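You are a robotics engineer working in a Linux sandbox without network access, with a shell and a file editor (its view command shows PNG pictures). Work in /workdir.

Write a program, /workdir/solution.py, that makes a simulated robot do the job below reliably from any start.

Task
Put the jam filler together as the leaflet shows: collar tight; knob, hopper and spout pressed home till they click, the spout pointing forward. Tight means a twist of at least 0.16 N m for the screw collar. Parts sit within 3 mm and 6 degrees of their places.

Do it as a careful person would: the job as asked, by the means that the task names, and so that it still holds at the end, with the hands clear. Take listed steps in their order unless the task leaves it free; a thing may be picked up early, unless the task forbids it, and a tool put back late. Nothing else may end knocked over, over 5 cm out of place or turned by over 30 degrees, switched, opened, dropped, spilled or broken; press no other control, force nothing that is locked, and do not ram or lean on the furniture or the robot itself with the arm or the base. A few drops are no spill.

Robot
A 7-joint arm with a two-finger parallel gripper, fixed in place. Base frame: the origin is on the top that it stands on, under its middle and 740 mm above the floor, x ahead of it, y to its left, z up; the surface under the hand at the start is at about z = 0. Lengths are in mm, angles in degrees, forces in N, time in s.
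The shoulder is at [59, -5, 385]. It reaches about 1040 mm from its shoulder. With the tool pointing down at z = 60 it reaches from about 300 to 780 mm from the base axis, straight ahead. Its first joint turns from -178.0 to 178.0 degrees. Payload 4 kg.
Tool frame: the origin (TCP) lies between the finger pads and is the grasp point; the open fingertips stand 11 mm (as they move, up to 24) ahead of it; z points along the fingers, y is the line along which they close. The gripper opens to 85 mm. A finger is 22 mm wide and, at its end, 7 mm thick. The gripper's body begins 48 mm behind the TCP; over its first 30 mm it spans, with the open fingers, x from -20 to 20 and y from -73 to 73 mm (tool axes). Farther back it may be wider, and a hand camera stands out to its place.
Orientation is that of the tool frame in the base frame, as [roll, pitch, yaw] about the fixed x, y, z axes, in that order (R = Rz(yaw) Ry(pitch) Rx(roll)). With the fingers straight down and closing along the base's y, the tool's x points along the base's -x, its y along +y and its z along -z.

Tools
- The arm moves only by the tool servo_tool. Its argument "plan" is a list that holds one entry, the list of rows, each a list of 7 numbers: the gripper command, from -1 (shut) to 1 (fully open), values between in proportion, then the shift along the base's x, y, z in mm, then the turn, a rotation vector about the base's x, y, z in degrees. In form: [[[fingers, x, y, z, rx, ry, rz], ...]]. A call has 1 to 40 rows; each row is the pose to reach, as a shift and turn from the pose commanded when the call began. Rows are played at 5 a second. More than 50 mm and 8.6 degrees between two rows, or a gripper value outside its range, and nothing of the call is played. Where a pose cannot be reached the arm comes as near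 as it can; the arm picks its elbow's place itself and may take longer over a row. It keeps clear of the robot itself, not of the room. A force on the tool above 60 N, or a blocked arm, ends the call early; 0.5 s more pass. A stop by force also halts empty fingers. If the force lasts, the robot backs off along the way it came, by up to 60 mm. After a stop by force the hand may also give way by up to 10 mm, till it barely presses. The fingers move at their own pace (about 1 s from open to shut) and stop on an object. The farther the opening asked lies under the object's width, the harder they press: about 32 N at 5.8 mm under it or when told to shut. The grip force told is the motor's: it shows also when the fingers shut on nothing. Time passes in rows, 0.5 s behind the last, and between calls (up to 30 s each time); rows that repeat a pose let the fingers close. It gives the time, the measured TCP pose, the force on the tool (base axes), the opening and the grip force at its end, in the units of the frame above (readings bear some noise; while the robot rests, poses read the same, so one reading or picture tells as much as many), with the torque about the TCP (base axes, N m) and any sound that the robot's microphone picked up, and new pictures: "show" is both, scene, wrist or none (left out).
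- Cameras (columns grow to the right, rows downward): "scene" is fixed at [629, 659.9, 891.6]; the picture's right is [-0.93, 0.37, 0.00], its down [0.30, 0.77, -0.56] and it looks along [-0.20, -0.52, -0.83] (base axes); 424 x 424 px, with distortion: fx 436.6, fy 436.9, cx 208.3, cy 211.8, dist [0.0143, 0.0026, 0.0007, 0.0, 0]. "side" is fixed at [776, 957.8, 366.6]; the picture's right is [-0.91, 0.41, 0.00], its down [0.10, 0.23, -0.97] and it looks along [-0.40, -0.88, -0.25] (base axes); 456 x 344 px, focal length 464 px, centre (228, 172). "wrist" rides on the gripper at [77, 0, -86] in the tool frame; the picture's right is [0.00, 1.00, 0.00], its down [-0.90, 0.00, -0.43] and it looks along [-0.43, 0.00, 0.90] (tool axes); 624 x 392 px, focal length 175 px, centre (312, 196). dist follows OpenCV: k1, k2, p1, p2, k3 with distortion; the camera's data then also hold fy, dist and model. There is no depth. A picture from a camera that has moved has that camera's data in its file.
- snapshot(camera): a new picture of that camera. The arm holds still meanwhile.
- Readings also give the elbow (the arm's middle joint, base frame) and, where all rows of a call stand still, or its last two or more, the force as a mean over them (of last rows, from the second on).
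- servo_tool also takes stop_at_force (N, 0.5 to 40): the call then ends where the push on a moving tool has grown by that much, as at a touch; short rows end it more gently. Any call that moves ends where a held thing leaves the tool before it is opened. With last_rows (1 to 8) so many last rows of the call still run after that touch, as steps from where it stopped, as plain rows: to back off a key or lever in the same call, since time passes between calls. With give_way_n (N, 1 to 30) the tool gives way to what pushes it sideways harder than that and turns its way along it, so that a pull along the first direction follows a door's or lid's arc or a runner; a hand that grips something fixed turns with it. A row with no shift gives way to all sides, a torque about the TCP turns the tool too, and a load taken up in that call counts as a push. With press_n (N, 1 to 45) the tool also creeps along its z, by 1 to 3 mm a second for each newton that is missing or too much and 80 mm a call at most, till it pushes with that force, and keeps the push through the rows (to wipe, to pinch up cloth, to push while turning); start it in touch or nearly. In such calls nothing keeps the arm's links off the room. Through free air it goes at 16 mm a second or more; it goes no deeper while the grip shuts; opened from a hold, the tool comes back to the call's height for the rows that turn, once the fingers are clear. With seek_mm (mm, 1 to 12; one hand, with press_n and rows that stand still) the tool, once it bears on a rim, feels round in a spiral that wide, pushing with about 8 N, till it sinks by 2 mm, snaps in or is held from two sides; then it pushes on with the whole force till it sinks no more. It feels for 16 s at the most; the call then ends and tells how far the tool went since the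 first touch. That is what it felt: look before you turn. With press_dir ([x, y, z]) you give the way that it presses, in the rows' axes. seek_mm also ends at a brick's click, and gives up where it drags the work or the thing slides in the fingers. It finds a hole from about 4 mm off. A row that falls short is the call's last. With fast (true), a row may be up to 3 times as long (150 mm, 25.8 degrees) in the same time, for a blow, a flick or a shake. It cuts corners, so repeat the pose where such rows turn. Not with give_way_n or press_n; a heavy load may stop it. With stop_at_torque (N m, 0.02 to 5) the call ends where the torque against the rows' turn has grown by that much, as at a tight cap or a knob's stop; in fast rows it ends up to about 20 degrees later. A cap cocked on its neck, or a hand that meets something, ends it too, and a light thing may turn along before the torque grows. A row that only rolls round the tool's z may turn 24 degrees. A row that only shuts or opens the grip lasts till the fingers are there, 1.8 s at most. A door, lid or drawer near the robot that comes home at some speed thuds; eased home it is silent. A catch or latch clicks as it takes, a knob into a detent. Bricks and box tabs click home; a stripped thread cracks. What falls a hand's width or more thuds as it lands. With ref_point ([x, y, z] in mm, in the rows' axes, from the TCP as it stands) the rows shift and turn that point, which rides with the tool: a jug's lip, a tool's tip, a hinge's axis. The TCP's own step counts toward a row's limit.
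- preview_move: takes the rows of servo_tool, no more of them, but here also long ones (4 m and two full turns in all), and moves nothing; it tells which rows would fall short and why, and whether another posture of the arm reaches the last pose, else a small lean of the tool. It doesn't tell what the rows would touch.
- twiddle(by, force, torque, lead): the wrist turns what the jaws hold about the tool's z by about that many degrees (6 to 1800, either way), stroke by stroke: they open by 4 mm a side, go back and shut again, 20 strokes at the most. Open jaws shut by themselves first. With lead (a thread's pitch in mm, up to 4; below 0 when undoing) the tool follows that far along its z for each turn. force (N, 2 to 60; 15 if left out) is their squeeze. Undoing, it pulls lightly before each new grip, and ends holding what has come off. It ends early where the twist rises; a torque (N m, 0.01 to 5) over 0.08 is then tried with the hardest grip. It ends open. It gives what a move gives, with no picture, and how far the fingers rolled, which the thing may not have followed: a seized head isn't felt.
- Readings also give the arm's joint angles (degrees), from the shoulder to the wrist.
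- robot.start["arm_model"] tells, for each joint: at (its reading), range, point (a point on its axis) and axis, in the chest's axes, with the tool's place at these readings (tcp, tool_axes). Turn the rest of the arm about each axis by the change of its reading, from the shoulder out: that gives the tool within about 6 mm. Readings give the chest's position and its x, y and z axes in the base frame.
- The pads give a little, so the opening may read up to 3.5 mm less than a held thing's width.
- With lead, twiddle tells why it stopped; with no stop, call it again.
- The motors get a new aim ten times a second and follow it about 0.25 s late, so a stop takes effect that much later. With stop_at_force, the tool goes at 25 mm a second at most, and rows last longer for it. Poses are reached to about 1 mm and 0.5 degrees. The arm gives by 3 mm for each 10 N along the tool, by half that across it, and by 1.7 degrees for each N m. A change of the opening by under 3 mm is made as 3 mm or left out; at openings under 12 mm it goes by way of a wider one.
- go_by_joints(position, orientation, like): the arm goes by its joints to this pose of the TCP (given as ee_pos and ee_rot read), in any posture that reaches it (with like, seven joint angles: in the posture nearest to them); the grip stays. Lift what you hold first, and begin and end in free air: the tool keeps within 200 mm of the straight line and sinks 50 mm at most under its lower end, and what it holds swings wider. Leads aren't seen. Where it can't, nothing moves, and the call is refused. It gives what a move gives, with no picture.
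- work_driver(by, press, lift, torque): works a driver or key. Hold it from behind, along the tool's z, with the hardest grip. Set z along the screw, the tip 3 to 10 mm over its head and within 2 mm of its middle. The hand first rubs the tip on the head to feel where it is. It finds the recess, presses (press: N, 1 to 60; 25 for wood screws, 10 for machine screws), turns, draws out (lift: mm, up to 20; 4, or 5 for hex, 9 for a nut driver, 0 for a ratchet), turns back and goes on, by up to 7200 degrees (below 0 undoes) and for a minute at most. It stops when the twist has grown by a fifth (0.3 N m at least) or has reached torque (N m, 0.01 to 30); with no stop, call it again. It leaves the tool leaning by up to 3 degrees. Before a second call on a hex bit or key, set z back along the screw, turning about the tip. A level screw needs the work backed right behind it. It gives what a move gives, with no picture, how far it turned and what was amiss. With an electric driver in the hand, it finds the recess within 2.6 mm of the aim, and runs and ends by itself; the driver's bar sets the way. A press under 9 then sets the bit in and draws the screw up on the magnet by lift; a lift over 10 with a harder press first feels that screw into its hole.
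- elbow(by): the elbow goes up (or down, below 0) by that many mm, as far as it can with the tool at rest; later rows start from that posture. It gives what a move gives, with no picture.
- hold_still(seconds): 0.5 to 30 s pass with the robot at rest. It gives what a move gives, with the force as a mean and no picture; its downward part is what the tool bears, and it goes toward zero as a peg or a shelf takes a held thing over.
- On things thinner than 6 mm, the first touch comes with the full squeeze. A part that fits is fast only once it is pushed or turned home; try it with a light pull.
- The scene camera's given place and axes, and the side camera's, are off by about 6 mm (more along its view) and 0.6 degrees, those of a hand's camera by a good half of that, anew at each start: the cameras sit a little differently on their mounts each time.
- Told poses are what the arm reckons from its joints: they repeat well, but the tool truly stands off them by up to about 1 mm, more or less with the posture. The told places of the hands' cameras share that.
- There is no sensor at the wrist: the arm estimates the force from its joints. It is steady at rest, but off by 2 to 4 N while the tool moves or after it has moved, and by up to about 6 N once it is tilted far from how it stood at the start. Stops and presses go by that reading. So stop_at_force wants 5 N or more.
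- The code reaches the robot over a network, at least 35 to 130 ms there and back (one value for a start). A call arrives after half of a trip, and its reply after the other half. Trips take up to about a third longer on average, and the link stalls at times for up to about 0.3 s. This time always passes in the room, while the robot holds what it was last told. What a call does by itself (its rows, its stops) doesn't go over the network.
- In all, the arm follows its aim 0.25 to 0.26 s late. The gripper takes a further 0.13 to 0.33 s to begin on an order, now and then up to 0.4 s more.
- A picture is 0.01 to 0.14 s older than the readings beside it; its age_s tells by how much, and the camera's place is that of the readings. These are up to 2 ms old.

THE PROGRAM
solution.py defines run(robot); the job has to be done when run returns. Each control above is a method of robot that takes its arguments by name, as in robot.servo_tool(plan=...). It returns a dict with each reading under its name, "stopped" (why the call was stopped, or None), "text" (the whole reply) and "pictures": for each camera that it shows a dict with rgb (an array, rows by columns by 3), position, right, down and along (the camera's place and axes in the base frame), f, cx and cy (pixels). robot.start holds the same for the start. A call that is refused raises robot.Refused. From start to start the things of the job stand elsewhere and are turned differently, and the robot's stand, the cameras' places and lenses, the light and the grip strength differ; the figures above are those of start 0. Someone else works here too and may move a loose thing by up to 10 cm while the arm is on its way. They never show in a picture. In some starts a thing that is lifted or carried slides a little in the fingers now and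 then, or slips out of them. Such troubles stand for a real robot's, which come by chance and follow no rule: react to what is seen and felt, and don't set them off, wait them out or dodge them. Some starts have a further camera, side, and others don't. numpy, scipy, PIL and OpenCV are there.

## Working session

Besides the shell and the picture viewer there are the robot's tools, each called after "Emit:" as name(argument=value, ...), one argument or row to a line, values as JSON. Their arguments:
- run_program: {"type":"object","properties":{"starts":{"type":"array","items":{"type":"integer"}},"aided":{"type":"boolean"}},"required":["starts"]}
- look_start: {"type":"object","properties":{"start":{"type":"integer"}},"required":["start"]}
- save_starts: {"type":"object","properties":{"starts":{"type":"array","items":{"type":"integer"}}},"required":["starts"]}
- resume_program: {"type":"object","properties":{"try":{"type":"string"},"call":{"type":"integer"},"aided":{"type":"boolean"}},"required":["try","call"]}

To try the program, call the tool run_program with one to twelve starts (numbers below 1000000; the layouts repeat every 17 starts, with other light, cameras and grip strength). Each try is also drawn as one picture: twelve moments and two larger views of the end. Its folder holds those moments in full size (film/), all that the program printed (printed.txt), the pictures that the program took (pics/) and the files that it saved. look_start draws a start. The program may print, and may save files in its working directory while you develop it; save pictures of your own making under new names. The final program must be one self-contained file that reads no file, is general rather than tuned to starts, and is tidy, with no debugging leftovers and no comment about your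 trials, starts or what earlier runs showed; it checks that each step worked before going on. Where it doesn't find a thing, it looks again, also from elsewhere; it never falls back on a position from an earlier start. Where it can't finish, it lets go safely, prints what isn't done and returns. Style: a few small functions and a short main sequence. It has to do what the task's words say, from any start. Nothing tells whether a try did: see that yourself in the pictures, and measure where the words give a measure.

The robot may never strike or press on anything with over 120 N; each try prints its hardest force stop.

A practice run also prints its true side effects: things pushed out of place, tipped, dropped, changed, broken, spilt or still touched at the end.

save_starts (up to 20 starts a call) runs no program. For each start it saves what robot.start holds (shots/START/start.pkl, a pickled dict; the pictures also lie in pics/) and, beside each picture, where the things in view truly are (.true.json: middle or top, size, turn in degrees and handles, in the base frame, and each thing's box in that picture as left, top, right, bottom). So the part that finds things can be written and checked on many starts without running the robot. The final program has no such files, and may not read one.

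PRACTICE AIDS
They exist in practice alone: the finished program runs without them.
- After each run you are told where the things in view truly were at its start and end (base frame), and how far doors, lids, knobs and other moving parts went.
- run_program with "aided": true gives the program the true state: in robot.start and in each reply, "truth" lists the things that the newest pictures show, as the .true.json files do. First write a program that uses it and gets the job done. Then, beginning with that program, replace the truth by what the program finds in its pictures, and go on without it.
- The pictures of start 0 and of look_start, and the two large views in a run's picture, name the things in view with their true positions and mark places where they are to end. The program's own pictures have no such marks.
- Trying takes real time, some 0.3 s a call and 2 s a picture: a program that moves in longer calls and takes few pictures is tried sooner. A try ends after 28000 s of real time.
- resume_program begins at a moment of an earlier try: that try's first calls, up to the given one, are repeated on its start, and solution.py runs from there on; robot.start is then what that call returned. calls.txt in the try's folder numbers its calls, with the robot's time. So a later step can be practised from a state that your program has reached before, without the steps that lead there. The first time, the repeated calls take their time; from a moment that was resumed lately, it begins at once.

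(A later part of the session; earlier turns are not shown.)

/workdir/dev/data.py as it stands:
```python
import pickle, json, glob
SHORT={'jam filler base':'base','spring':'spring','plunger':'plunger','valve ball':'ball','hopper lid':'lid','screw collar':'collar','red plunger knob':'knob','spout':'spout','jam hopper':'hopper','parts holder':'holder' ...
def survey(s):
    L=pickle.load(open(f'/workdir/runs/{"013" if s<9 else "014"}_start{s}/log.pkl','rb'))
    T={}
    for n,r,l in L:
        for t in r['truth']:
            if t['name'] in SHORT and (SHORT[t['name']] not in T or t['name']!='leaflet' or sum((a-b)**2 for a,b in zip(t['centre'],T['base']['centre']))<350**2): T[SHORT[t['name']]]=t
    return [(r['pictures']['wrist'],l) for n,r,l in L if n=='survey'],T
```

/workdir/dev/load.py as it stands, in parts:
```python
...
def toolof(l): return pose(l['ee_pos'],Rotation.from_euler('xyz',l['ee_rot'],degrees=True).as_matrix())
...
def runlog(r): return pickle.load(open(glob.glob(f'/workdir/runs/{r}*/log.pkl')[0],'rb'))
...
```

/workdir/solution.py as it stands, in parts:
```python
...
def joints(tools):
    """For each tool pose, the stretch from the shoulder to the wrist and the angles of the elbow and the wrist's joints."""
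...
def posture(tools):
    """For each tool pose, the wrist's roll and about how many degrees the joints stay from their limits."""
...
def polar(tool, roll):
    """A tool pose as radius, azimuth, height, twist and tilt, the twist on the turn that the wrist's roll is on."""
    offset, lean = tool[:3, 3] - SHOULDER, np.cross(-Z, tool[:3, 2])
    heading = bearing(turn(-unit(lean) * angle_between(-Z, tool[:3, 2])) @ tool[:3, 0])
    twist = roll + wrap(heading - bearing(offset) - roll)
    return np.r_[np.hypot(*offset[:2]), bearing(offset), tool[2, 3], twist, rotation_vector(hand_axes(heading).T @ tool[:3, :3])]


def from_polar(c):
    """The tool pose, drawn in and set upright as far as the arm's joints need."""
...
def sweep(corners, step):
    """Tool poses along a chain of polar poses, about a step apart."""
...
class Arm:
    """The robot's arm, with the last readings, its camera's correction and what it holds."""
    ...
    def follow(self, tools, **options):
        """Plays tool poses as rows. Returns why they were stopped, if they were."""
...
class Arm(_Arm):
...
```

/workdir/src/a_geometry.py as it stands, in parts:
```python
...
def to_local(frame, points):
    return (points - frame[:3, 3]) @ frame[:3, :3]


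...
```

```bash
cd /workdir && cat dev/t18.py; python dev/t18.py 025_start2 196 205; echo; python dev/t18.py 025_start2 246 256;  echo; python dev/t18.py 025_start0 227 243
```

```text
# print moves: python dev/t18.py run from to
exec(open('/workdir/dev/load.py').read())
for k,d in runlog(sys.argv[1]):
    if k=='move' and int(sys.argv[2])<=d['call']<=int(sys.argv[3]):
        p=d['reply']; T=toolof(p); ex=[l for l in p['text'].split('\n') if not l.startswith(('clock','ee_','ft_','finger_gap','grip_f','joint','elbow','chest','mean force'))]
        print(d['call'],np.round(p['ee_pos']),np.round(p['ee_rot']),np.round(p['joint angles']),p['finger_gap'],np.ravel(posture(T[None])).round(),' '.join(ex)[:170])
196 [489. 334.  33.] [-178.  -46.   32.] [ 51.  67.  13. 126.   0. -58. -18.] 36.8 [-3. 16.] 
197 [489. 335.  25.] [-179.  -46.   32.] [ 51.  68.  13. 125.  -0. -57. -18.] 36.8 [-3. 17.] 
198 [490. 335.  26.] [-179.  -46.   32.] [ 51.  68.  13. 125.  -0. -57. -18.] 36.8 [-3. 17.] 
199 [489. 335.  25.] [-179.  -46.   32.] [ 51.  68.  13. 125.  -0. -57. -18.] 36.8 [-3. 17.] 
200 [489. 334.  26.] [-178.  -46.   31.] [ 51.  68.  13. 125.  -1. -58. -18.] 36.8 [-4. 17.] 
201 [489. 334.  26.] [-178.  -46.   31.] [ 51.  68.  13. 125.  -1. -58. -18.] 22.7 [-4. 17.] 
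202 [489. 334.  37.] [-178.  -46.   31.] [ 51.  66.  13. 126.  -0. -57. -18.] 22.7 [-4. 16.] 
203 [489. 334.  58.] [-178.  -46.   31.] [ 51.  63.  13. 128.   0. -55. -18.] 22.7 [-3. 15.] 
204 [489. 334. 160.] [-178.  -46.   31.] [ 52.  45.  15. 131.   3. -40. -17.] 0.0 [-1. 11.] stopped in row 5: the held thing left the tool; the commanded pose is now the measured one
205 [489. 333. 160.] [-178.  -46.   31.] [ 52.  45.  15. 131.   3. -41. -17.] 8.0 [-1. 11.] 

246 [456. -31. 100.] [-180.   45. -116.] [ -76.   77.  -60.  119. -135.  -21.   63.] 22.7 [-7. 22.] 
247 [455. -30.  84.] [ 180.   45. -117.] [ -75.   79.  -58.  118. -134.  -20.   63.] 22.7 [-5. 22.] stopped in row 8: the force on the tool changed by as much as was asked; the commanded pose now lies on the row's line, as far along as the tool got
248 [455. -30.  84.] [ 180.   45. -117.] [ -75.   79.  -58.  118. -134.  -20.   63.] 30.4 [-5. 22.] 
249 [442. -56. 112.] [ 180.   45. -117.] [ -81.   78.  -63.  118. -136.  -28.   65.] 30.4 [-11.  23.] 
250 [ 494. -157.  154.] [-180.    0.   28.] [ -60.   75.  -85.  101. -104.  -82.  168.] 30.4 [48. 40.] 
252 [ 485. -139.  216.] [-180.    0.   44.] [ -53.   92. -118.  101.  -94. -117.  176.] 30.4 [62. 40.] out of reach, approached as far as the arm can: row 5 (row 5: joint 6, 7 at its end (1 is at the shoulder); short by 7.0 mm and 7.0 degrees)
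253 [ 485. -139.  216.] [-180.    0.   44.] [ -53.   92. -117.  101.  -94. -117.  176.] 38.4 [62. 40.] 
254 [ 485. -138.  231.] [-180.    0.   44.] [ -53.   90. -118.  100.  -95. -118.  176.] 38.4 [62. 41.] 
255 [ 485. -138.  231.] [-180.    0.   44.] [ -53.   90. -118.  100.  -95. -118.  176.] 0.0 [62. 41.] 
256 [458. -13. 154.] [180.  -5.  47.] [ -48.   86. -100.  117.  -96.  -93.  158.] 0.0 [59. 24.] 

228 [285. 317.  36.] [174.  37. 114.] [ 60.  67. -25.  95.  55.  68.  -4.] 37.5 [12. 47.] 
229 [285. 317.  28.] [174.  37. 114.] [ 60.  68. -24.  94.  56.  67.  -4.] 37.5 [11. 47.] 
230 [286. 316.  28.] [174.  37. 114.] [ 60.  68. -25.  95.  56.  67.  -4.] 37.5 [11. 47.] 
231 [284. 316.  28.] [174.  37. 115.] [ 60.  68. -25.  95.  56.  67.  -5.] 37.5 [11. 46.] 
232 [285. 316.  28.] [174.  37. 114.] [ 60.  68. -25.  95.  56.  67.  -5.] 37.5 [11. 47.] 
233 [285. 316.  28.] [174.  37. 114.] [ 60.  68. -25.  95.  56.  67.  -5.] 23.2 [11. 47.] 
234 [285. 317.  40.] [174.  37. 114.] [ 60.  67. -25.  95.  55.  68.  -4.] 23.2 [12. 46.] 
235 [285. 316.  60.] [174.  37. 114.] [ 60.  64. -26.  96.  54.  69.  -3.] 23.2 [13. 45.] 
236 [414. 196. 240.] [177.  -7. -92.] [  41.   28.   14.  104.   -3.   54. -119.] 23.2 [-127.   13.] 
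237 [466.  84. 239.] [179. -36. 129.] [  31.   67.   81.   91.  -65.  118. -175.] 23.2 [148.  -8.] out of reach, approached as far as the arm can: row 22 (row 22: joint 6, 7 at its end (1 is at the shoulder); short by 3.0 mm and 4.0 degrees)
238 [465.  83. 246.] [179. -36. 129.] [  31.   66.   81.   91.  -64.  118. -176.] 23.2 [147.  -7.] out of reach, approached as far as the arm can: row 1 (row 1: joint 6, 7 at its end (1 is at the shoulder); short by 8.0 mm and 0.0 degrees)
239 [339. 277. 246.] [176.  22.  29.] [ 60.  39.  27.  90. -15.  78.   0.] 22.7 [-14.  36.] 
240 [287. 314.  61.] [174.  38.  99.] [79. 62. 12. 90. 14. 59. 21.] 22.7 [11. 50.] 
241 [289. 314.  30.] [174.  37. 100.] [79. 66. 13. 89. 13. 57. 21.] 22.7 [11. 52.] 
242 [289. 314.  30.] [174.  37. 100.] [79. 66. 13. 89. 13. 57. 21.] 30.8 [11. 52.] 
243 [280. 337.  62.] [174.  37. 100.] [80. 63. 12. 86. 12. 63. 22.] 30.8 [13. 46.] 
```

```bash
cd /workdir && cat > dev/t22.py <<'EOF'
exec(open('/workdir/dev/load.py').read())
for r in sorted(glob.glob('/workdir/runs/'+sys.argv[1])):
    L=pickle.load(open(r+'/log.pkl','rb')); st=[(d['call'],d['step'][1]) for k,d in L if k=='state']; out=r[-11:]+': '
    M=[(d['call'],d['reply']['joint angles']) for k,d in L if k=='move']
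    for (c0,n),(c1,_) in pairwise([(0,'survey')]+st+[(9999,'')]):
        q=np.array([j for c,j in M if c0<c<=c1]); out+=f"{n[:3]} q3 {q[:,2].min():.0f}..{q[:,2].max():.0f} q7 {abs(q[:,6]).max():.0f}| "
    print(out)
EOF
python dev/t22.py '02[45]_*'; python dev/t18.py 025_start2 226 246
```

```text
/024_start0: sur q3 -48..20 q7 138| spr q3 -28..12 q7 82| plu q3 -20..-8 q7 73| col q3 -33..14 q7 91| kno q3 -65..18 q7 110| 
024_start12: sur q3 -16..29 q7 121| spr q3 -12..14 q7 54| plu q3 7..17 q7 58| col q3 -10..25 q7 70| kno q3 -13..-5 q7 36| spo q3 -45..10 q7 91| bal q3 -14..19 q7 89| hop q3 -12..15 q7 86| lid q3 -30..-4 q7 50| 
024_start14: sur q3 -7..41 q7 101| spr q3 -47..1 q7 102| plu q3 -76..-6 q7 84| col q3 -60..7 q7 107| kno q3 -13..23 q7 98| spo q3 -65..10 q7 112| 
024_start15: sur q3 -66..-10 q7 146| spr q3 -40..-26 q7 62| plu q3 -53..-20 q7 90| col q3 -34..16 q7 108| kno q3 -7..7 q7 51| spo q3 -39..20 q7 100| bal q3 -19..-2 q7 90| hop q3 -14..46 q7 102| lid q3 18..33 q7 45| 
/024_start7: sur q3 -33..14 q7 104| spr q3 -3..11 q7 58| plu q3 -12..-0 q7 45| col q3 -16..20 q7 54| kno q3 -0..9 q7 35| spo q3 -56..19 q7 68| bal q3 -21..-4 q7 91| hop q3 -29..13 q7 118| lid q3 -10..1 q7 42| 
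/024_start9: sur q3 -45..5 q7 126| spr q3 -24..10 q7 58| plu q3 -32..15 q7 76| col q3 -19..29 q7 100| kno q3 -15..5 q7 45| spo q3 -38..18 q7 80| bal q3 -3..34 q7 90| hop q3 2..48 q7 101| lid q3 10..30 q7 70| 
/025_start0: sur q3 -48..20 q7 138| spr q3 -28..12 q7 82| plu q3 -26..-6 q7 72| col q3 -33..15 q7 90| kno q3 -17..7 q7 88| spo q3 -36..82 q7 176| 
025_start10: sur q3 -20..45 q7 154| spr q3 15..21 q7 26| plu q3 10..22 q7 39| col q3 -5..17 q7 88| kno q3 -13..-3 q7 19| spo q3 -52..11 q7 118| bal q3 -5..49 q7 74| hop q3 7..38 q7 120| lid q3 12..33 q7 30| 
025_start11: sur q3 -8..63 q7 139| spr q3 -2..44 q7 78| plu q3 6..51 q7 122| col q3 2..70 q7 139| kno q3 -5..40 q7 85| spo q3 -45..42 q7 108| bal q3 8..37 q7 106| hop q3 9..32 q7 104| lid q3 0..43 q7 101| 
025_start14: sur q3 -6..40 q7 101| spr q3 -48..1 q7 102| plu q3 -74..-5 q7 85| col q3 -21..8 q7 113| kno q3 -22..10 q7 86| spo q3 -68..14 q7 118| bal q3 -26..-11 q7 108| hop q3 -53..-12 q7 106| lid q3 -64..-15 q7 117| 
025_start16: sur q3 -12..32 q7 102| spr q3 -4..0 q7 31| plu q3 -6..17 q7 62| col q3 -10..18 q7 69| kno q3 -40..-1 q7 97| spo q3 -36..31 q7 82| 
/025_start2: sur q3 -41..24 q7 140| spr q3 -37..5 q7 70| plu q3 -11..12 q7 102| col q3 -34..12 q7 105| kno q3 -16..26 q7 95| spo q3 -121..65 q7 176| 
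/025_start6: sur q3 -25..52 q7 144| spr q3 -18..24 q7 100| plu q3 -17..26 q7 104| col q3 -34..18 q7 74| kno q3 -8..35 q7 89| spo q3 -13..40 q7 111| bal q3 -11..25 q7 87| hop q3 0..18 q7 72| lid q3 -6..38 q7 65| 
/025_start8: sur q3 -9..32 q7 125| spr q3 5..17 q7 82| plu q3 6..12 q7 64| col q3 -22..6 q7 62| kno q3 -50..-5 q7 86| spo q3 -25..3 q7 66| bal q3 -17..23 q7 104| hop q3 -18..14 q7 79| lid q3 -31..-3 q7 100| 
227 [397. 366.  96.] [-170.   17.   67.] [ 56.  62.  22.  71. -23.  72.  36.] 36.8 [22. 43.] 
228 [510. 327.  64.] [-173.  -46.    1.] [ 30.  66. -28. 119. -45. -64.  16.] 36.8 [-7. 22.] 
230 [510. 327.  34.] [-173.  -46.    1.] [ 31.  71. -27. 117. -42. -66.  13.] 36.8 [-10.  24.] 
231 [510. 326.  26.] [-172.  -46.    1.] [ 31.  72. -26. 117. -41. -66.  13.] 36.8 [-11.  25.] 
232 [510. 328.  28.] [-173.  -46.    1.] [ 31.  71. -26. 116. -42. -66.  14.] 36.8 [-9. 25.] 
233 [511. 326.  26.] [-173.  -46.    1.] [ 31.  72. -26. 117. -41. -66.  13.] 36.8 [-10.  25.] 
234 [510. 327.  26.] [-173.  -46.    1.] [ 31.  72. -26. 117. -41. -66.  13.] 36.8 [-10.  24.] 
235 [510. 327.  27.] [-173.  -46.    1.] [ 31.  72. -26. 117. -42. -66.  13.] 22.7 [-10.  25.] 
236 [510. 327.  39.] [-173.  -46.    1.] [ 31.  70. -26. 117. -43. -65.  14.] 22.7 [-9. 24.] 
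237 [509. 327.  59.] [-173.  -46.    1.] [ 30.  67. -28. 119. -45. -65.  16.] 22.7 [-7. 23.] 
238 [453. -28. 195.] [-180.   45. -127.] [ -80.   62.  -66.  127. -145.  -16.   54.] 22.7 [-19.  13.] 
239 [454. -28. 153.] [-180.   45. -127.] [ -76.   65.  -58.  128. -140.   -9.   54.] 22.7 [-9. 13.] 
241 [455. -30. 111.] [ 180.   45. -118.] [ -76.   76.  -61.  119. -136.  -22.   62.] 22.7 [-10.  21.] 
243 [455. -29. 100.] [-180.   45. -117.] [ -76.   77.  -60.  119. -135.  -21.   63.] 22.7 [-7. 21.] 
244 [455. -30. 100.] [-180.   45. -117.] [ -76.   77.  -60.  119. -135.  -21.   63.] 22.7 [-7. 22.] 
245 [454. -30. 100.] [ 180.   45. -117.] [ -76.   77.  -60.  119. -135.  -22.   63.] 22.7 [-8. 22.] 
246 [456. -31. 100.] [-180.   45. -116.] [ -76.   77.  -60.  119. -135.  -21.   63.] 22.7 [-7. 22.] 
```

```bash
cd /workdir && cp solution.py /tmp/solution_dev.py && cat > dev/x5.py <<'EOF'
def note(*a,**k): pass
def run(robot):
    import pickle
    arm=Arm(robot); out=[]; rng=np.random.default_rng(int(abs(robot.start['ee_pos'][0])*10))
    pickle.dump(robot.start['arm_model'],open('model.pkl','wb'))
    def here(): q=arm.reply['joint angles']; return polar(arm.tool,q[4]+q[6])
    def go(*cs):
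        way=sweep([here(),*cs],40); q0=arm.reply['joint angles']; t0=arm.tool
        arm.follow(way[1:]+way[-1:]*2); ok=np.abs(arm.tool-way[-1])[:3,3].max()<8 and np.abs(arm.tool-way[-1])[:3,:3].max()<.1
        out.append(dict(q0=q0,t0=t0,way=np.array(way),q=arm.reply['joint angles'],ok=ok,text=arm.reply['text'])); return ok
    def reset():
        for r,z in ((380,420),(450,450),(330,500),(500,520)):
            t=from_polar(np.r_[r,here()[1],z,0,0,0,0]); az=here()[1]
            try:
                t0=arm.reply['clock']; arm.note(robot.go_by_joints(position=t[:3,3].tolist(),orientation=Rotation.from_matrix(t[:3,:3]).as_euler('xyz',degrees=True).tolist(),like=[az,20,0,90,0,70,0]))
                print('reset',r,z,np.round(arm.reply['joint angles']),round(arm.reply['clock']-t0,1)); return
            except robot.Refused as e: print('refused',r,z,str(e)[:200])
    AZ=110
    go(np.r_[400,here()[1],420,here()[3:]],np.r_[400,AZ,420,0,0,0,0])
    n=0
    while n<45:
        c=np.r_[rng.uniform(330,720),AZ,rng.choice([130,200]),rng.uniform(-150,150),0,rng.choice([-53,-45,-38,38,45,53]),0]
        t=from_polar(c); st,el,sw,bend,ro=[v[0] for v in joints(t[None])]
        if np.abs(polar(t,c[3])-c).max()>1 or st>720 or (abs(sw)<55 and bend>30): continue
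        n+=1; up=np.r_[c[:2],270,c[3:]]; vert=np.r_[up[:4],0,0,0]
        go(vert); q0=arm.reply['joint angles']; ok=go(up,c); q1=arm.reply['joint angles']; ok2=go(up,vert); q2=arm.reply['joint angles']
        print(f"r {c[0]:.0f} tw {c[3]:.0f} tilt {c[5]:.0f} sw {-sw:.0f} bend {bend:.0f} slack {posture(t[None])[1][0]:.0f} | {q0[2]:.0f} |",*np.round(q1)[[2,4,5,6]].astype(int),ok,'|',*np.round(q2)[[2,4,5,6]].astype(int),ok2)
        if abs(q2[4])>100 or q2[5]<0 or abs(q2[2])>70: reset()
    pickle.dump(out,open('ways.pkl','wb'))
EOF
cat src/*.py dev/x5.py > solution.py
```

```text
(no output)
```

Emit:
run_program(
  starts=[0,2],
  aided=true,
)

```text
start 0: the program ran to its end; ended at 424 s after 240 calls; force stops 0; side effects: none; picture: runs/026_start0/film.png
truly, at the start (base frame, mm): jam filler base middle [541.0, 83.0, 53.0], turned -134.0 degrees; spring middle [343.0, -83.0, 18.0], turned 155.0 degrees; plunger middle [571.0, -39.0, 42.0], turned -93.0 degrees; valve ball middle [359.0, 173.0, 9.0], turned 83.0 degrees; hopper lid middle [444.0, 287.0, 17.0], turned 15.0 degrees; screw collar middle [409.0, -177.0, 9.0], turned 79.0 degrees; red plunger knob middle [351.0, 31.0, 14.0], turned -23.0 degrees; spout middle [642.0, 298.0, 7.0], turned 30.0 degrees; jam hopper middle [730.0, 144.0, 60.0], turned 57.0 degrees; parts holder middle [642.0, 209.0, 13.0], turned -137.0 degrees
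truly, at the end (base frame, mm): jam filler base middle [541.0, 83.0, 53.0], turned -134.0 degrees; spring middle [343.0, -83.0, 18.0], turned 155.0 degrees; plunger middle [571.0, -39.0, 42.0], turned -93.0 degrees; valve ball middle [359.0, 173.0, 9.0], turned 83.0 degrees; hopper lid middle [444.0, 287.0, 17.0], turned 15.0 degrees; screw collar middle [409.0, -177.0, 9.0], turned 79.0 degrees; red plunger knob middle [351.0, 31.0, 14.0], turned -23.0 degrees; spout middle [642.0, 298.0, 7.0], turned 30.0 degrees; jam hopper middle [730.0, 144.0, 60.0], turned 57.0 degrees
ved
refused 450 450 it found no way there; nothing moved
refused 330 500 it found no way there; nothing moved
refused 500 520 it found no way there; nothing moved
r 488 tw -122 tilt -38 sw -63 bend 43 slack 30 | -70 | -77 57 37 -152 True | -69 48 75 -162 True
r 393 tw 51 tilt 38 sw -97 bend 38 slack -35 | -104 | -102 100 72 -4 True | -103 66 96 -14 True
refused 380 420 it found no way there; nothing moved
refused 450 450 it found no way there; nothing moved
refused 330 500 it found no way there; nothing moved
refused 500 520 it found no way there; nothing moved
r 388 tw 143 tilt -38 sw 123 bend 41 slack -32 | -106 | -99 82 95 51 False | -99 82 95 51 False
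refused 380 420 it found no way there; nothing moved
refused 450 450 it found no way there; nothing moved
refused 330 500 it found no way there; nothing moved
refused 500 520 it found no way there; nothing moved
r 661 tw 132 tilt -53 sw 86 bend 48 slack 14 | -90 | -62 123 94 51 True | -89 79 102 108 True
refused 380 420 it found no way there; nothing moved
refused 450 450 it found no way there; nothing moved
refused 330 500 it found no way there; nothing moved
refused 500 520 it found no way there; nothing moved
r 624 tw 124 tilt -38 sw 60 bend 43 slack 40 | -84 | -61 102 86 52 True | -83 69 96 94 True
refused 380 420 it found no way there; nothing moved
refused 450 450 it found no way there; nothing moved
refused 330 500 it found no way there; nothing moved
refused 500 520 it found no way there; nothing moved
r 616 tw 111 tilt -53 sw 63 bend 64 slack 37 | -81 | -56 105 101 40 True | -79 65 94 80 True
refused 380 420 it found no way there; nothing moved
refused 450 450 it found no way there; nothing moved
refused 330 500 it found no way there; nothing moved
refused 500 520 it found no way there; nothing moved
r 506 tw -125 tilt -53 sw -86 bend 53 slack 14 | -39 | -59 20 12 -104 True | -37 25 64 -145 True
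r 581 tw 142 tilt -38 sw 75 bend 31 slack 25 | -86 | -69 104 82 60 True | -84 67 94 104 True
refused 380 420 it found no way there; nothing moved
refused 450 450 it found no way there; nothing moved
refused 330 500 it found no way there; nothing moved
refused 500 520 it found no way there; nothing moved
r 642 tw -66 tilt 53 sw 62 bend 65 slack 13 | -53 | -56 102 100 -132 True | -78 67 96 -93 True
refused 380 420 it found no way there; nothing moved
refused 450 450 it found no way there; nothing moved
refused 330 500 it found no way there; nothing moved
refused 500 520 it found no way there; nothing moved

start 2: the program ran to its end; ended at 422 s after 232 calls; force stops 0; side effects: none; picture: runs/026_start2/film.png
truly, at the start (base frame, mm): jam filler base middle [512.0, 37.0, 53.0], turned -133.0 degrees; spring middle [399.0, 178.0, 18.0], turned -157.0 degrees; plunger middle [340.0, -16.0, 42.0], turned -50.0 degrees; valve ball middle [430.0, -96.0, 9.0], turned 115.0 degrees; hopper lid middle [470.0, 218.0, 17.0], turned 45.0 degrees; screw collar middle [373.0, 107.0, 9.0], turned 21.0 degrees; red plunger knob middle [318.0, -84.0, 14.0], turned 166.0 degrees; spout middle [509.0, 317.0, 7.0], turned -57.0 degrees; jam hopper middle [696.0, 136.0, 60.0], turned 45.0 degrees; parts holder middle [643.0, 188.0, 13.0], turned -135.0 degrees; leaflet middle [626.0, -175.0, 133.0], turned -135.0 degrees
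truly, at the end (base frame, mm): jam filler base middle [512.0, 37.0, 53.0], turned -133.0 degrees; spring middle [399.0, 178.0, 18.0], turned -157.0 degrees; plunger middle [340.0, -16.0, 42.0], turned -50.0 degrees; valve ball middle [430.0, -96.0, 9.0], turned 115.0 degrees; hopper lid middle [470.0, 218.0, 17.0], turned 45.0 degrees; screw collar middle [373.0, 107.0, 9.0], turned 21.0 degrees; red plunger knob middle [318.0, -84.0, 14.0], turned 166.0 degrees; spout middle [509.0, 317.0, 7.0], turned -57.0 degrees; jam hopper middle [696.0, 136.0, 60.0], turned 45.0 degrees
ilt -45 sw -85 bend 45 slack 1 | -38 | -60 -12 3 -82 True | -37 15 49 -145 True
r 351 tw -73 tilt 53 sw 58 bend 60 slack -25 | -52 | -63 69 105 -176 False | -89 52 74 -130 True
refused 380 420 it found no way there; nothing moved
refused 450 450 it found no way there; nothing moved
refused 330 500 it found no way there; nothing moved
refused 500 520 it found no way there; nothing moved
r 689 tw 34 tilt 38 sw -71 bend 28 slack 29 | -86 | -91 97 53 -6 True | -84 78 102 19 True
refused 380 420 it found no way there; nothing moved
refused 450 450 it found no way there; nothing moved
refused 330 500 it found no way there; nothing moved
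refused 500 520 it found no way there; nothing moved
r 383 tw 66 tilt 53 sw -73 bend 54 slack -36 | -104 | -92 77 58 38 True | -93 59 83 6 True
refused 380 420 it found no way there; nothing moved
refused 450 450 it found no way there; nothing moved
refused 330 500 it found no way there; nothing moved
refused 500 520 it found no way there; nothing moved
r 384 tw 77 tilt 38 sw -58 bend 44 slack -18 | -94 | -93 74 65 37 True | -95 60 84 16 True
refused 380 420 it found no way there; nothing moved
refused 450 450 it found no way there; nothing moved
refused 330 500 it found no way there; nothing moved
refused 500 520 it found no way there; nothing moved
r 506 tw -138 tilt -53 sw -100 bend 49 slack -23 | -41 | -59 23 -3 -125 True | -39 26 64 -159 True
r 350 tw 126 tilt -38 sw 77 bend 39 slack 5 | -104 | -75 85 97 11 True | -106 63 94 56 True
refused 380 420 it found no way there; nothing moved
refused 450 450 it found no way there; nothing moved
refused 330 500 it found no way there; nothing moved
refused 500 520 it found no way there; nothing moved
r 378 tw 138 tilt -45 sw 114 bend 49 slack -25 | -106 | -96 82 97 41 False | -96 82 97 40 False
refused 380 420 it found no way there; nothing moved
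refused 450 450 it found no way there; nothing moved
refused 330 500 it found no way there; nothing moved
refused 500 520 it found no way there; nothing moved
r 614 tw -5 tilt 38 sw 145 bend 8 slack 32 | -69 | -55 110 43 -96 True | -64 52 86 -32 True
r 635 tw -20 tilt 38 sw 115 bend 19 slack 38 | -62 | -34 111 42 -120 True | -57 47 86 -42 True
r 609 tw 126 tilt -53 sw 82 bend 52 slack 18 | -78 | -48 108 89 37 True | -77 63 92 94 True
refused 380 420 it found no way there; nothing moved
refused 450 450 it found no way there; nothing moved
refused 330 500 it found no way there; nothing moved
refused 500 520 it found no way there; nothing moved
```

```bash
cd /workdir && grep -v refused runs/026_start0/printed.txt | head -50; grep -c refused runs/026_start*/printed.txt; grep -h reset runs/026_start*/printed.txt; python -c "
import pickle,numpy as np
np.set_printoptions(precision=2,suppress=True,linewidth=170)
print(pickle.load(open('runs/026_start0/model.pkl','rb')))
W=pickle.load(open('runs/026_start0/ways.pkl','rb'))
for w in W[:14]: print(np.round(w['q0']),np.round(w['q']),len(w['way']))
"
```

```text
r 434 tw -131 tilt -38 sw -95 bend 36 slack 5 | -24 | -47 -12 -1 -89 True | -24 13 55 -143 True
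r 652 tw -129 tilt -53 sw -83 bend 50 slack 17 | -18 | -54 -1 19 -94 True | -18 15 81 -136 True
r 394 tw -134 tilt -38 sw -105 bend 38 slack -39 | -28 | -48 -12 -9 -89 True | -28 14 52 -148 True
r 408 tw 50 tilt 53 sw -97 bend 53 slack -33 | -75 | -45 77 -11 20 True | -74 46 69 6 True
r 688 tw 19 tilt 53 sw -132 bend 31 slack 38 | -54 | -72 132 32 -68 True | -53 48 95 7 True
r 591 tw -110 tilt -45 sw -58 bend 57 slack 42 | -36 | -55 11 40 -94 True | -34 26 74 -127 True
r 669 tw -129 tilt -38 sw -59 bend 41 slack 41 | -28 | -47 14 28 -119 True | -28 24 86 -138 True
r 368 tw 121 tilt -45 sw 85 bend 45 slack 11 | -94 | -57 93 97 -2 True | -98 61 87 57 True
r 444 tw 44 tilt 45 sw -93 bend 42 slack -20 | -80 | -79 94 27 -15 True | -78 52 76 -2 True
r 612 tw 32 tilt 53 sw -120 bend 45 slack 32 | -67 | -72 129 24 -44 True | -66 54 87 4 True
r 503 tw -34 tilt 38 sw 115 bend 32 slack 18 | -60 | -42 111 62 -145 True | -69 49 77 -72 True
r 440 tw -29 tilt 38 sw 116 bend 30 slack 6 | -74 | -77 107 88 -136 True | -95 65 91 -85 True
r 475 tw 15 tilt 38 sw -142 bend 25 slack 8 | -99 | -98 116 75 -66 True | -98 70 97 -39 True
r 379 tw 38 tilt 38 sw -122 bend 41 slack -1 | -106 | -100 112 78 -28 True | -105 65 96 -30 True
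r 466 tw -119 tilt -53 sw -78 bend 55 slack 22 | -72 | -77 62 33 -134 True | -72 49 74 -161 True
r 460 tw 116 tilt -45 sw 73 bend 48 slack 27 | -99 | -55 95 94 16 True | -88 62 86 64 True
r 362 tw 55 tilt 38 sw -74 bend 40 slack -16 | -84 | -84 74 34 8 True | -83 49 70 3 True
r 619 tw -16 tilt 53 sw 151 bend 46 slack 25 | -54 | -36 143 63 -144 True | -56 46 84 -39 True
r 426 tw 58 tilt 53 sw -77 bend 55 slack -23 | -80 | -86 68 36 29 True | -80 52 75 10 True
r 418 tw -53 tilt 45 sw 81 bend 45 slack -19 | -54 | -57 91 88 -162 True | -85 56 79 -105 True
r 687 tw 31 tilt 38 sw -77 bend 25 slack 27 | -84 | -87 99 50 -14 True | -82 75 101 14 True
r 618 tw -134 tilt -38 sw -72 bend 34 slack 28 | -74 | -57 49 22 -153 True | -52 42 83 -157 True
r 352 tw -64 tilt 45 sw 66 bend 49 slack -22 | -82 | -57 78 89 -175 True | -65 72 92 -167 False
r 660 tw -138 tilt -45 sw -84 bend 37 slack 16 | -62 | -60 53 17 -155 True | -53 45 90 -155 True
r 605 tw -22 tilt 38 sw 120 bend 22 slack 33 | -72 | -53 116 59 -118 True | -70 57 88 -52 True
r 650 tw -42 tilt 45 sw 87 bend 37 slack 5 | -66 | -41 106 67 -131 True | -64 55 91 -64 True
r 502 tw -100 tilt -53 sw -56 bend 66 slack 44 | -60 | -74 33 51 -99 True | -60 42 72 -133 True
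r 666 tw -121 tilt -45 sw -62 bend 52 slack 38 | -49 | -67 35 39 -119 True | -48 41 89 -135 True
r 441 tw 32 tilt 38 sw -107 bend 31 slack 8 | -86 | -87 105 45 -43 True | -85 57 81 -18 True
r 565 tw 144 tilt -45 sw 98 bend 35 slack 2 | -94 | -73 115 94 53 True | -92 72 98 102 True
r 663 tw 24 tilt 38 sw -95 bend 20 slack 36 | -77 | -74 105 40 -36 True | -74 65 96 2 True
r 640 tw 44 tilt 45 sw -84 bend 39 slack 5 | -78 | -84 86 39 9 True | -78 66 95 17 True
r 689 tw -140 tilt -45 sw -82 bend 36 slack 18 | -56 | -58 49 17 -154 True | -46 42 94 -150 True
r 479 tw -59 tilt 45 sw 70 bend 49 slack -5 | -67 | -41 84 77 -153 True | -66 45 72 -96 True
r 546 tw 44 tilt 38 sw -87 bend 33 slack -3 | -82 | -81 94 42 -7 True | -81 62 89 4 True
r 629 tw -67 tilt 45 sw 58 bend 56 slack 13 | -60 | -48 94 87 -136 True | -73 61 92 -94 True
r 488 tw -122 tilt -38 sw -63 bend 43 slack 30 | -70 | -77 57 37 -152 True | -69 48 75 -162 True
r 393 tw 51 tilt 38 sw -97 bend 38 slack -35 | -104 | -102 100 72 -4 True | -103 66 96 -14 True
r 388 tw 143 tilt -38 sw 123 bend 41 slack -32 | -106 | -99 82 95 51 False | -99 82 95 51 False
r 661 tw 132 tilt -53 sw 86 bend 48 slack 14 | -90 | -62 123 94 51 True | -89 79 102 108 True
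r 624 tw 124 tilt -38 sw 60 bend 43 slack 40 | -84 | -61 102 86 52 True | -83 69 96 94 True
r 616 tw 111 tilt -53 sw 63 bend 64 slack 37 | -81 | -56 105 101 40 True | -79 65 94 80 True
r 506 tw -125 tilt -53 sw -86 bend 53 slack 14 | -39 | -59 20 12 -104 True | -37 25 64 -145 True
r 581 tw 142 tilt -38 sw 75 bend 31 slack 25 | -86 | -69 104 82 60 True | -84 67 94 104 True
r 642 tw -66 tilt 53 sw 62 bend 65 slack 13 | -53 | -56 102 100 -132 True | -78 67 96 -93 True
runs/026_start0/printed.txt:104
runs/026_start2/printed.txt:96
{'at': [-8.39, 29.6, -47.63, 88.08, 22.68, 72.28, 137.48], 'range': [[-175.0, 175.0], [-126.0, 126.0], [-175.0, 175.0], [2.0, 145.0], [-175.0, 175.0], [-117.0, 117.0], [-175.0, 175.0]], 'point': [[60.0, 0.0, -128.3], [59.2, -5.3, 0.0], [161.1, -26.8, 183.0], [260.5, -37.1, 368.2], [403.7, 101.7, 307.3], [478.1, 169.9, 275.1], [478.4, 169.8, 107.6]], 'axis': [[0.0, 0.0, 1.0], [0.1459, 0.9893, 0.0], [-0.4887, 0.0721, -0.8695], [-0.5372, 0.7604, 0.365], [-0.7034, -0.6427, 0.3035], [-0.6751, 0.7377, -0.0026], [-0.0024, 0.0014, 1.0]], 'slides': [False, False, False, False, False, False, False], 'tcp': [478.7, 169.6, -34.4], 'tool_axes': [[-1.0, 0.001, -0.0024], [0.001, 1.0, -0.0014], [0.0024, -0.0014, -1.0]]}
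[ -8.  30. -48.  88.  23.  72. 138.] [ 70.  21. -57.  88.  18.  81. -18.] 20
[ 70.  21. -57.  88.  18.  81. -18.] [  93.   28.  -24.  100.   14.   56. -144.] 18
[  93.   28.  -24.  100.   14.   56. -144.] [ 53.  57. -47. 126. -12.  -1. -89.] 10
[ 53.  57. -47. 126. -12.  -1. -89.] [  93.   28.  -24.  100.   13.   55. -143.] 10
[  93.   28.  -24.  100.   13.   55. -143.] [ 104.   56.  -18.   45.   16.   81. -136.] 7
[ 104.   56.  -18.   45.   16.   81. -136.] [ 61.  77. -54.  86.  -1.  19. -94.] 12
[ 61.  77. -54.  86.  -1.  19. -94.] [ 104.   55.  -18.   45.   15.   81. -136.] 12
[ 104.   55.  -18.   45.   15.   81. -136.] [  89.   24.  -28.  108.   14.   52. -148.] 8
[  89.   24.  -28.  108.   14.   52. -148.] [ 49.  58. -48. 134. -12.  -9. -89.] 10
[ 49.  58. -48. 134. -12.  -9. -89.] [  89.   24.  -28.  108.   14.   52. -148.] 10
[  89.   24.  -28.  108.   14.   52. -148.] [ 66.  45. -75. 104.  47.  69.   5.] 25
[ 66.  45. -75. 104.  47.  69.   5.] [ 40.  68. -45. 130.  77. -11.  20.] 12
[ 40.  68. -45. 130.  77. -11.  20.] [ 66.  45. -74. 104.  46.  69.   6.] 12
[ 66.  45. -74. 104.  46.  69.   6.] [101.  68. -54.  26.  49.  95.   7.] 8
```

```bash
cd /workdir && cat > dev/t23.py <<'EOF'
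# held part's truth during moves: python dev/t23.py run from to name
exec(open('/workdir/dev/load.py').read())
for k,d in runlog(sys.argv[1]):
    if k=='move' and int(sys.argv[2])<=d['call']<=int(sys.argv[3]):
        p=d['reply']; T=toolof(p); t=d['truth'][sys.argv[4]]
        print(d['call'],p['clock'],np.round(p['ee_pos'],1),p['finger_gap'],p['grip_force'],p['ft_force'],'|',t['centre'],t['yaw'],t['tilt'],'in tool',to_local(T,np.array(t['centre'],float)).round(1),(p['stopped'] or '')[:40])
EOF
python dev/t23.py 025_start0 257 263 spout; python dev/t23.py 025_start0 231 238 spout;  echo; python dev/t23.py 025_start2 199 205 spout; echo; python dev/t23.py 025_start16 243 249 spout
```

```text
257 641.1 [290.  315.9  24.4] 38.9 0.1 [0.0, -0.4, 1.3] | [266.0, 301.0, 7.0] -167.0 90 in tool [  7.6 -27.3  17.2] 
258 642.0 [290.2 315.9  24.2] 38.9 0.0 [-0.3, -0.7, 0.7] | [266.0, 301.0, 7.0] -167.0 90 in tool [  7.7 -27.4  17. ] 
259 643.0 [289.9 316.   25.1] 38.9 0.2 [-0.8, -0.7, 0.4] | [266.0, 301.0, 7.0] -167.0 90 in tool [  8.6 -27.1  17.7] 
260 644.5 [289.9 316.   25.2] 22.7 31.9 [-0.7, -0.9, 0.9] | [267.0, 301.0, 7.0] -166.0 90 in tool [  8.5 -26.2  18. ] 
261 646.1 [290.  316.3  37.3] 22.7 31.3 [0.2, -1.3, -0.5] | [267.0, 301.0, 19.0] -166.0 90 in tool [  8.4 -26.3  18.2] 
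262 647.6 [290.2 316.2  57.4] 0.0 18.8 [0.5, -0.6, 0.4] | [265.0, 296.0, 9.0] 113.0 100 in tool [ 29.8 -30.3  39.7] stopped in row 4: the held thing left th
263 648.8 [290.1 316.2  57.3] 8.1 0.1 [0.4, -0.5, 0.4] | [265.0, 295.0, 7.0] -174.0 90 in tool [ 30.7 -30.5  41.7] 
231 572.5 [284.5 315.9  27.6] 37.5 0.1 [1.2, -0.3, 1.3] | [266.0, 298.0, 7.0] -151.0 90 in tool [  5.6 -26.3  19.1] 
232 573.5 [285.3 316.4  28. ] 37.5 0.0 [0.6, -0.9, 0.4] | [266.0, 298.0, 7.0] -151.0 90 in tool [  5.6 -27.3  19.4] 
233 575.0 [285.3 316.5  28.2] 23.2 31.9 [0.7, -1.0, 1.0] | [267.0, 298.0, 8.0] -151.0 90 in tool [  4.8 -26.4  19.1] 
234 576.5 [285.1 316.8  39.8] 23.2 31.9 [0.2, -1.4, -1.7] | [267.0, 298.0, 19.0] -151.0 90 in tool [  4.8 -26.4  19.8] 
235 577.9 [285.2 316.5  59.6] 23.2 31.7 [1.1, -0.5, -1.1] | [267.0, 298.0, 39.0] -151.0 90 in tool [  5.  -26.3  19.5] 
236 586.9 [413.9 195.5 240. ] 23.2 31.5 [0.6, -0.3, -0.5] | [439.0, 187.0, 220.0] 83.0 46 in tool [  5.4 -26.3  19.6] 
237 591.9 [465.9  83.7 239.4] 23.2 32.1 [0.1, -0.4, -0.7] | [435.0, 80.0, 227.0] -54.0 16 in tool [  5.9 -26.8  19.2] 
238 592.6 [464.6  83.2 246. ] 23.2 31.9 [-1.1, -0.7, -1.1] | [434.0, 80.0, 233.0] -54.0 16 in tool [  5.7 -26.3  19.8] 

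199 463.1 [489.  335.   25.4] 36.8 0.0 [1.5, 2.1, -0.4] | [509.0, 317.0, 7.0] -57.0 90 in tool [-8.  26.3 17.5] 
200 464.0 [489.2 334.1  25.9] 36.8 0.1 [1.0, 3.0, -1.2] | [509.0, 317.0, 7.0] -57.0 90 in tool [-8.  25.5 18.1] 
201 465.6 [489.2 334.2  26.1] 22.7 40.0 [0.9, 3.2, -0.7] | [509.0, 316.0, 7.0] -59.0 90 in tool [-8.6 26.4 17.8] 
202 467.1 [489.2 334.4  37. ] 22.7 39.7 [0.6, 3.2, -2.2] | [509.0, 316.0, 18.0] -59.0 90 in tool [-8.6 26.6 17.7] 
203 468.4 [489.  334.2  57.9] 22.7 39.7 [1.9, 3.2, -1.4] | [508.0, 316.0, 39.0] -59.0 90 in tool [-8.9 26.  17.2] 
204 470.2 [489.2 333.8 160.1] 0.0 31.1 [-0.2, 5.3, -1.1] | [512.0, 314.0, 26.0] 134.0 112 in tool [-90.4  32.   98.5] stopped in row 5: the held thing left th
205 471.5 [489.3 333.4 160.1] 8.0 0.0 [0.4, 5.4, -1.1] | [518.0, 303.0, 7.0] -85.0 90 in tool [-104.7   44.5  110.6] 

243 587.3 [101.7 449.2  28.8] 36.7 0.1 [-2.4, 1.6, -0.8] | [91.0, 426.0, 7.0] -128.0 90 in tool [  7.  -27.   18.7] 
244 588.2 [100.8 450.   28.9] 36.7 0.0 [-3.2, 1.6, -1.3] | [91.0, 426.0, 7.0] -128.0 90 in tool [  6.4 -27.   19.6] 
245 589.1 [102.1 449.8  27.9] 36.7 0.1 [-3.9, 2.2, -1.3] | [91.0, 426.0, 7.0] -128.0 90 in tool [  6.3 -27.5  18.2] 
246 590.7 [102.1 449.9  27.9] 23.2 29.9 [-3.9, 2.3, -1.0] | [93.0, 426.0, 7.0] -126.0 90 in tool [  5.  -26.3  19.3] 
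247 592.2 [102.1 450.2  40.2] 23.2 29.8 [-3.0, 1.0, -2.8] | [93.0, 426.0, 19.0] -126.0 90 in tool [  5.  -26.6  19.6] 
248 593.5 [102.  450.   60.6] 0.0 18.5 [-1.5, 2.1, -1.8] | [89.0, 400.0, 7.0] -134.0 90 in tool [ 12.6 -52.4  51.4] stopped in row 4: the held thing left th
249 594.9 [102.  450.   60.5] 7.9 0.1 [-1.5, 2.1, -1.8] | [89.0, 400.0, 7.0] -134.0 90 in tool [ 12.6 -52.4  51.3] 
```

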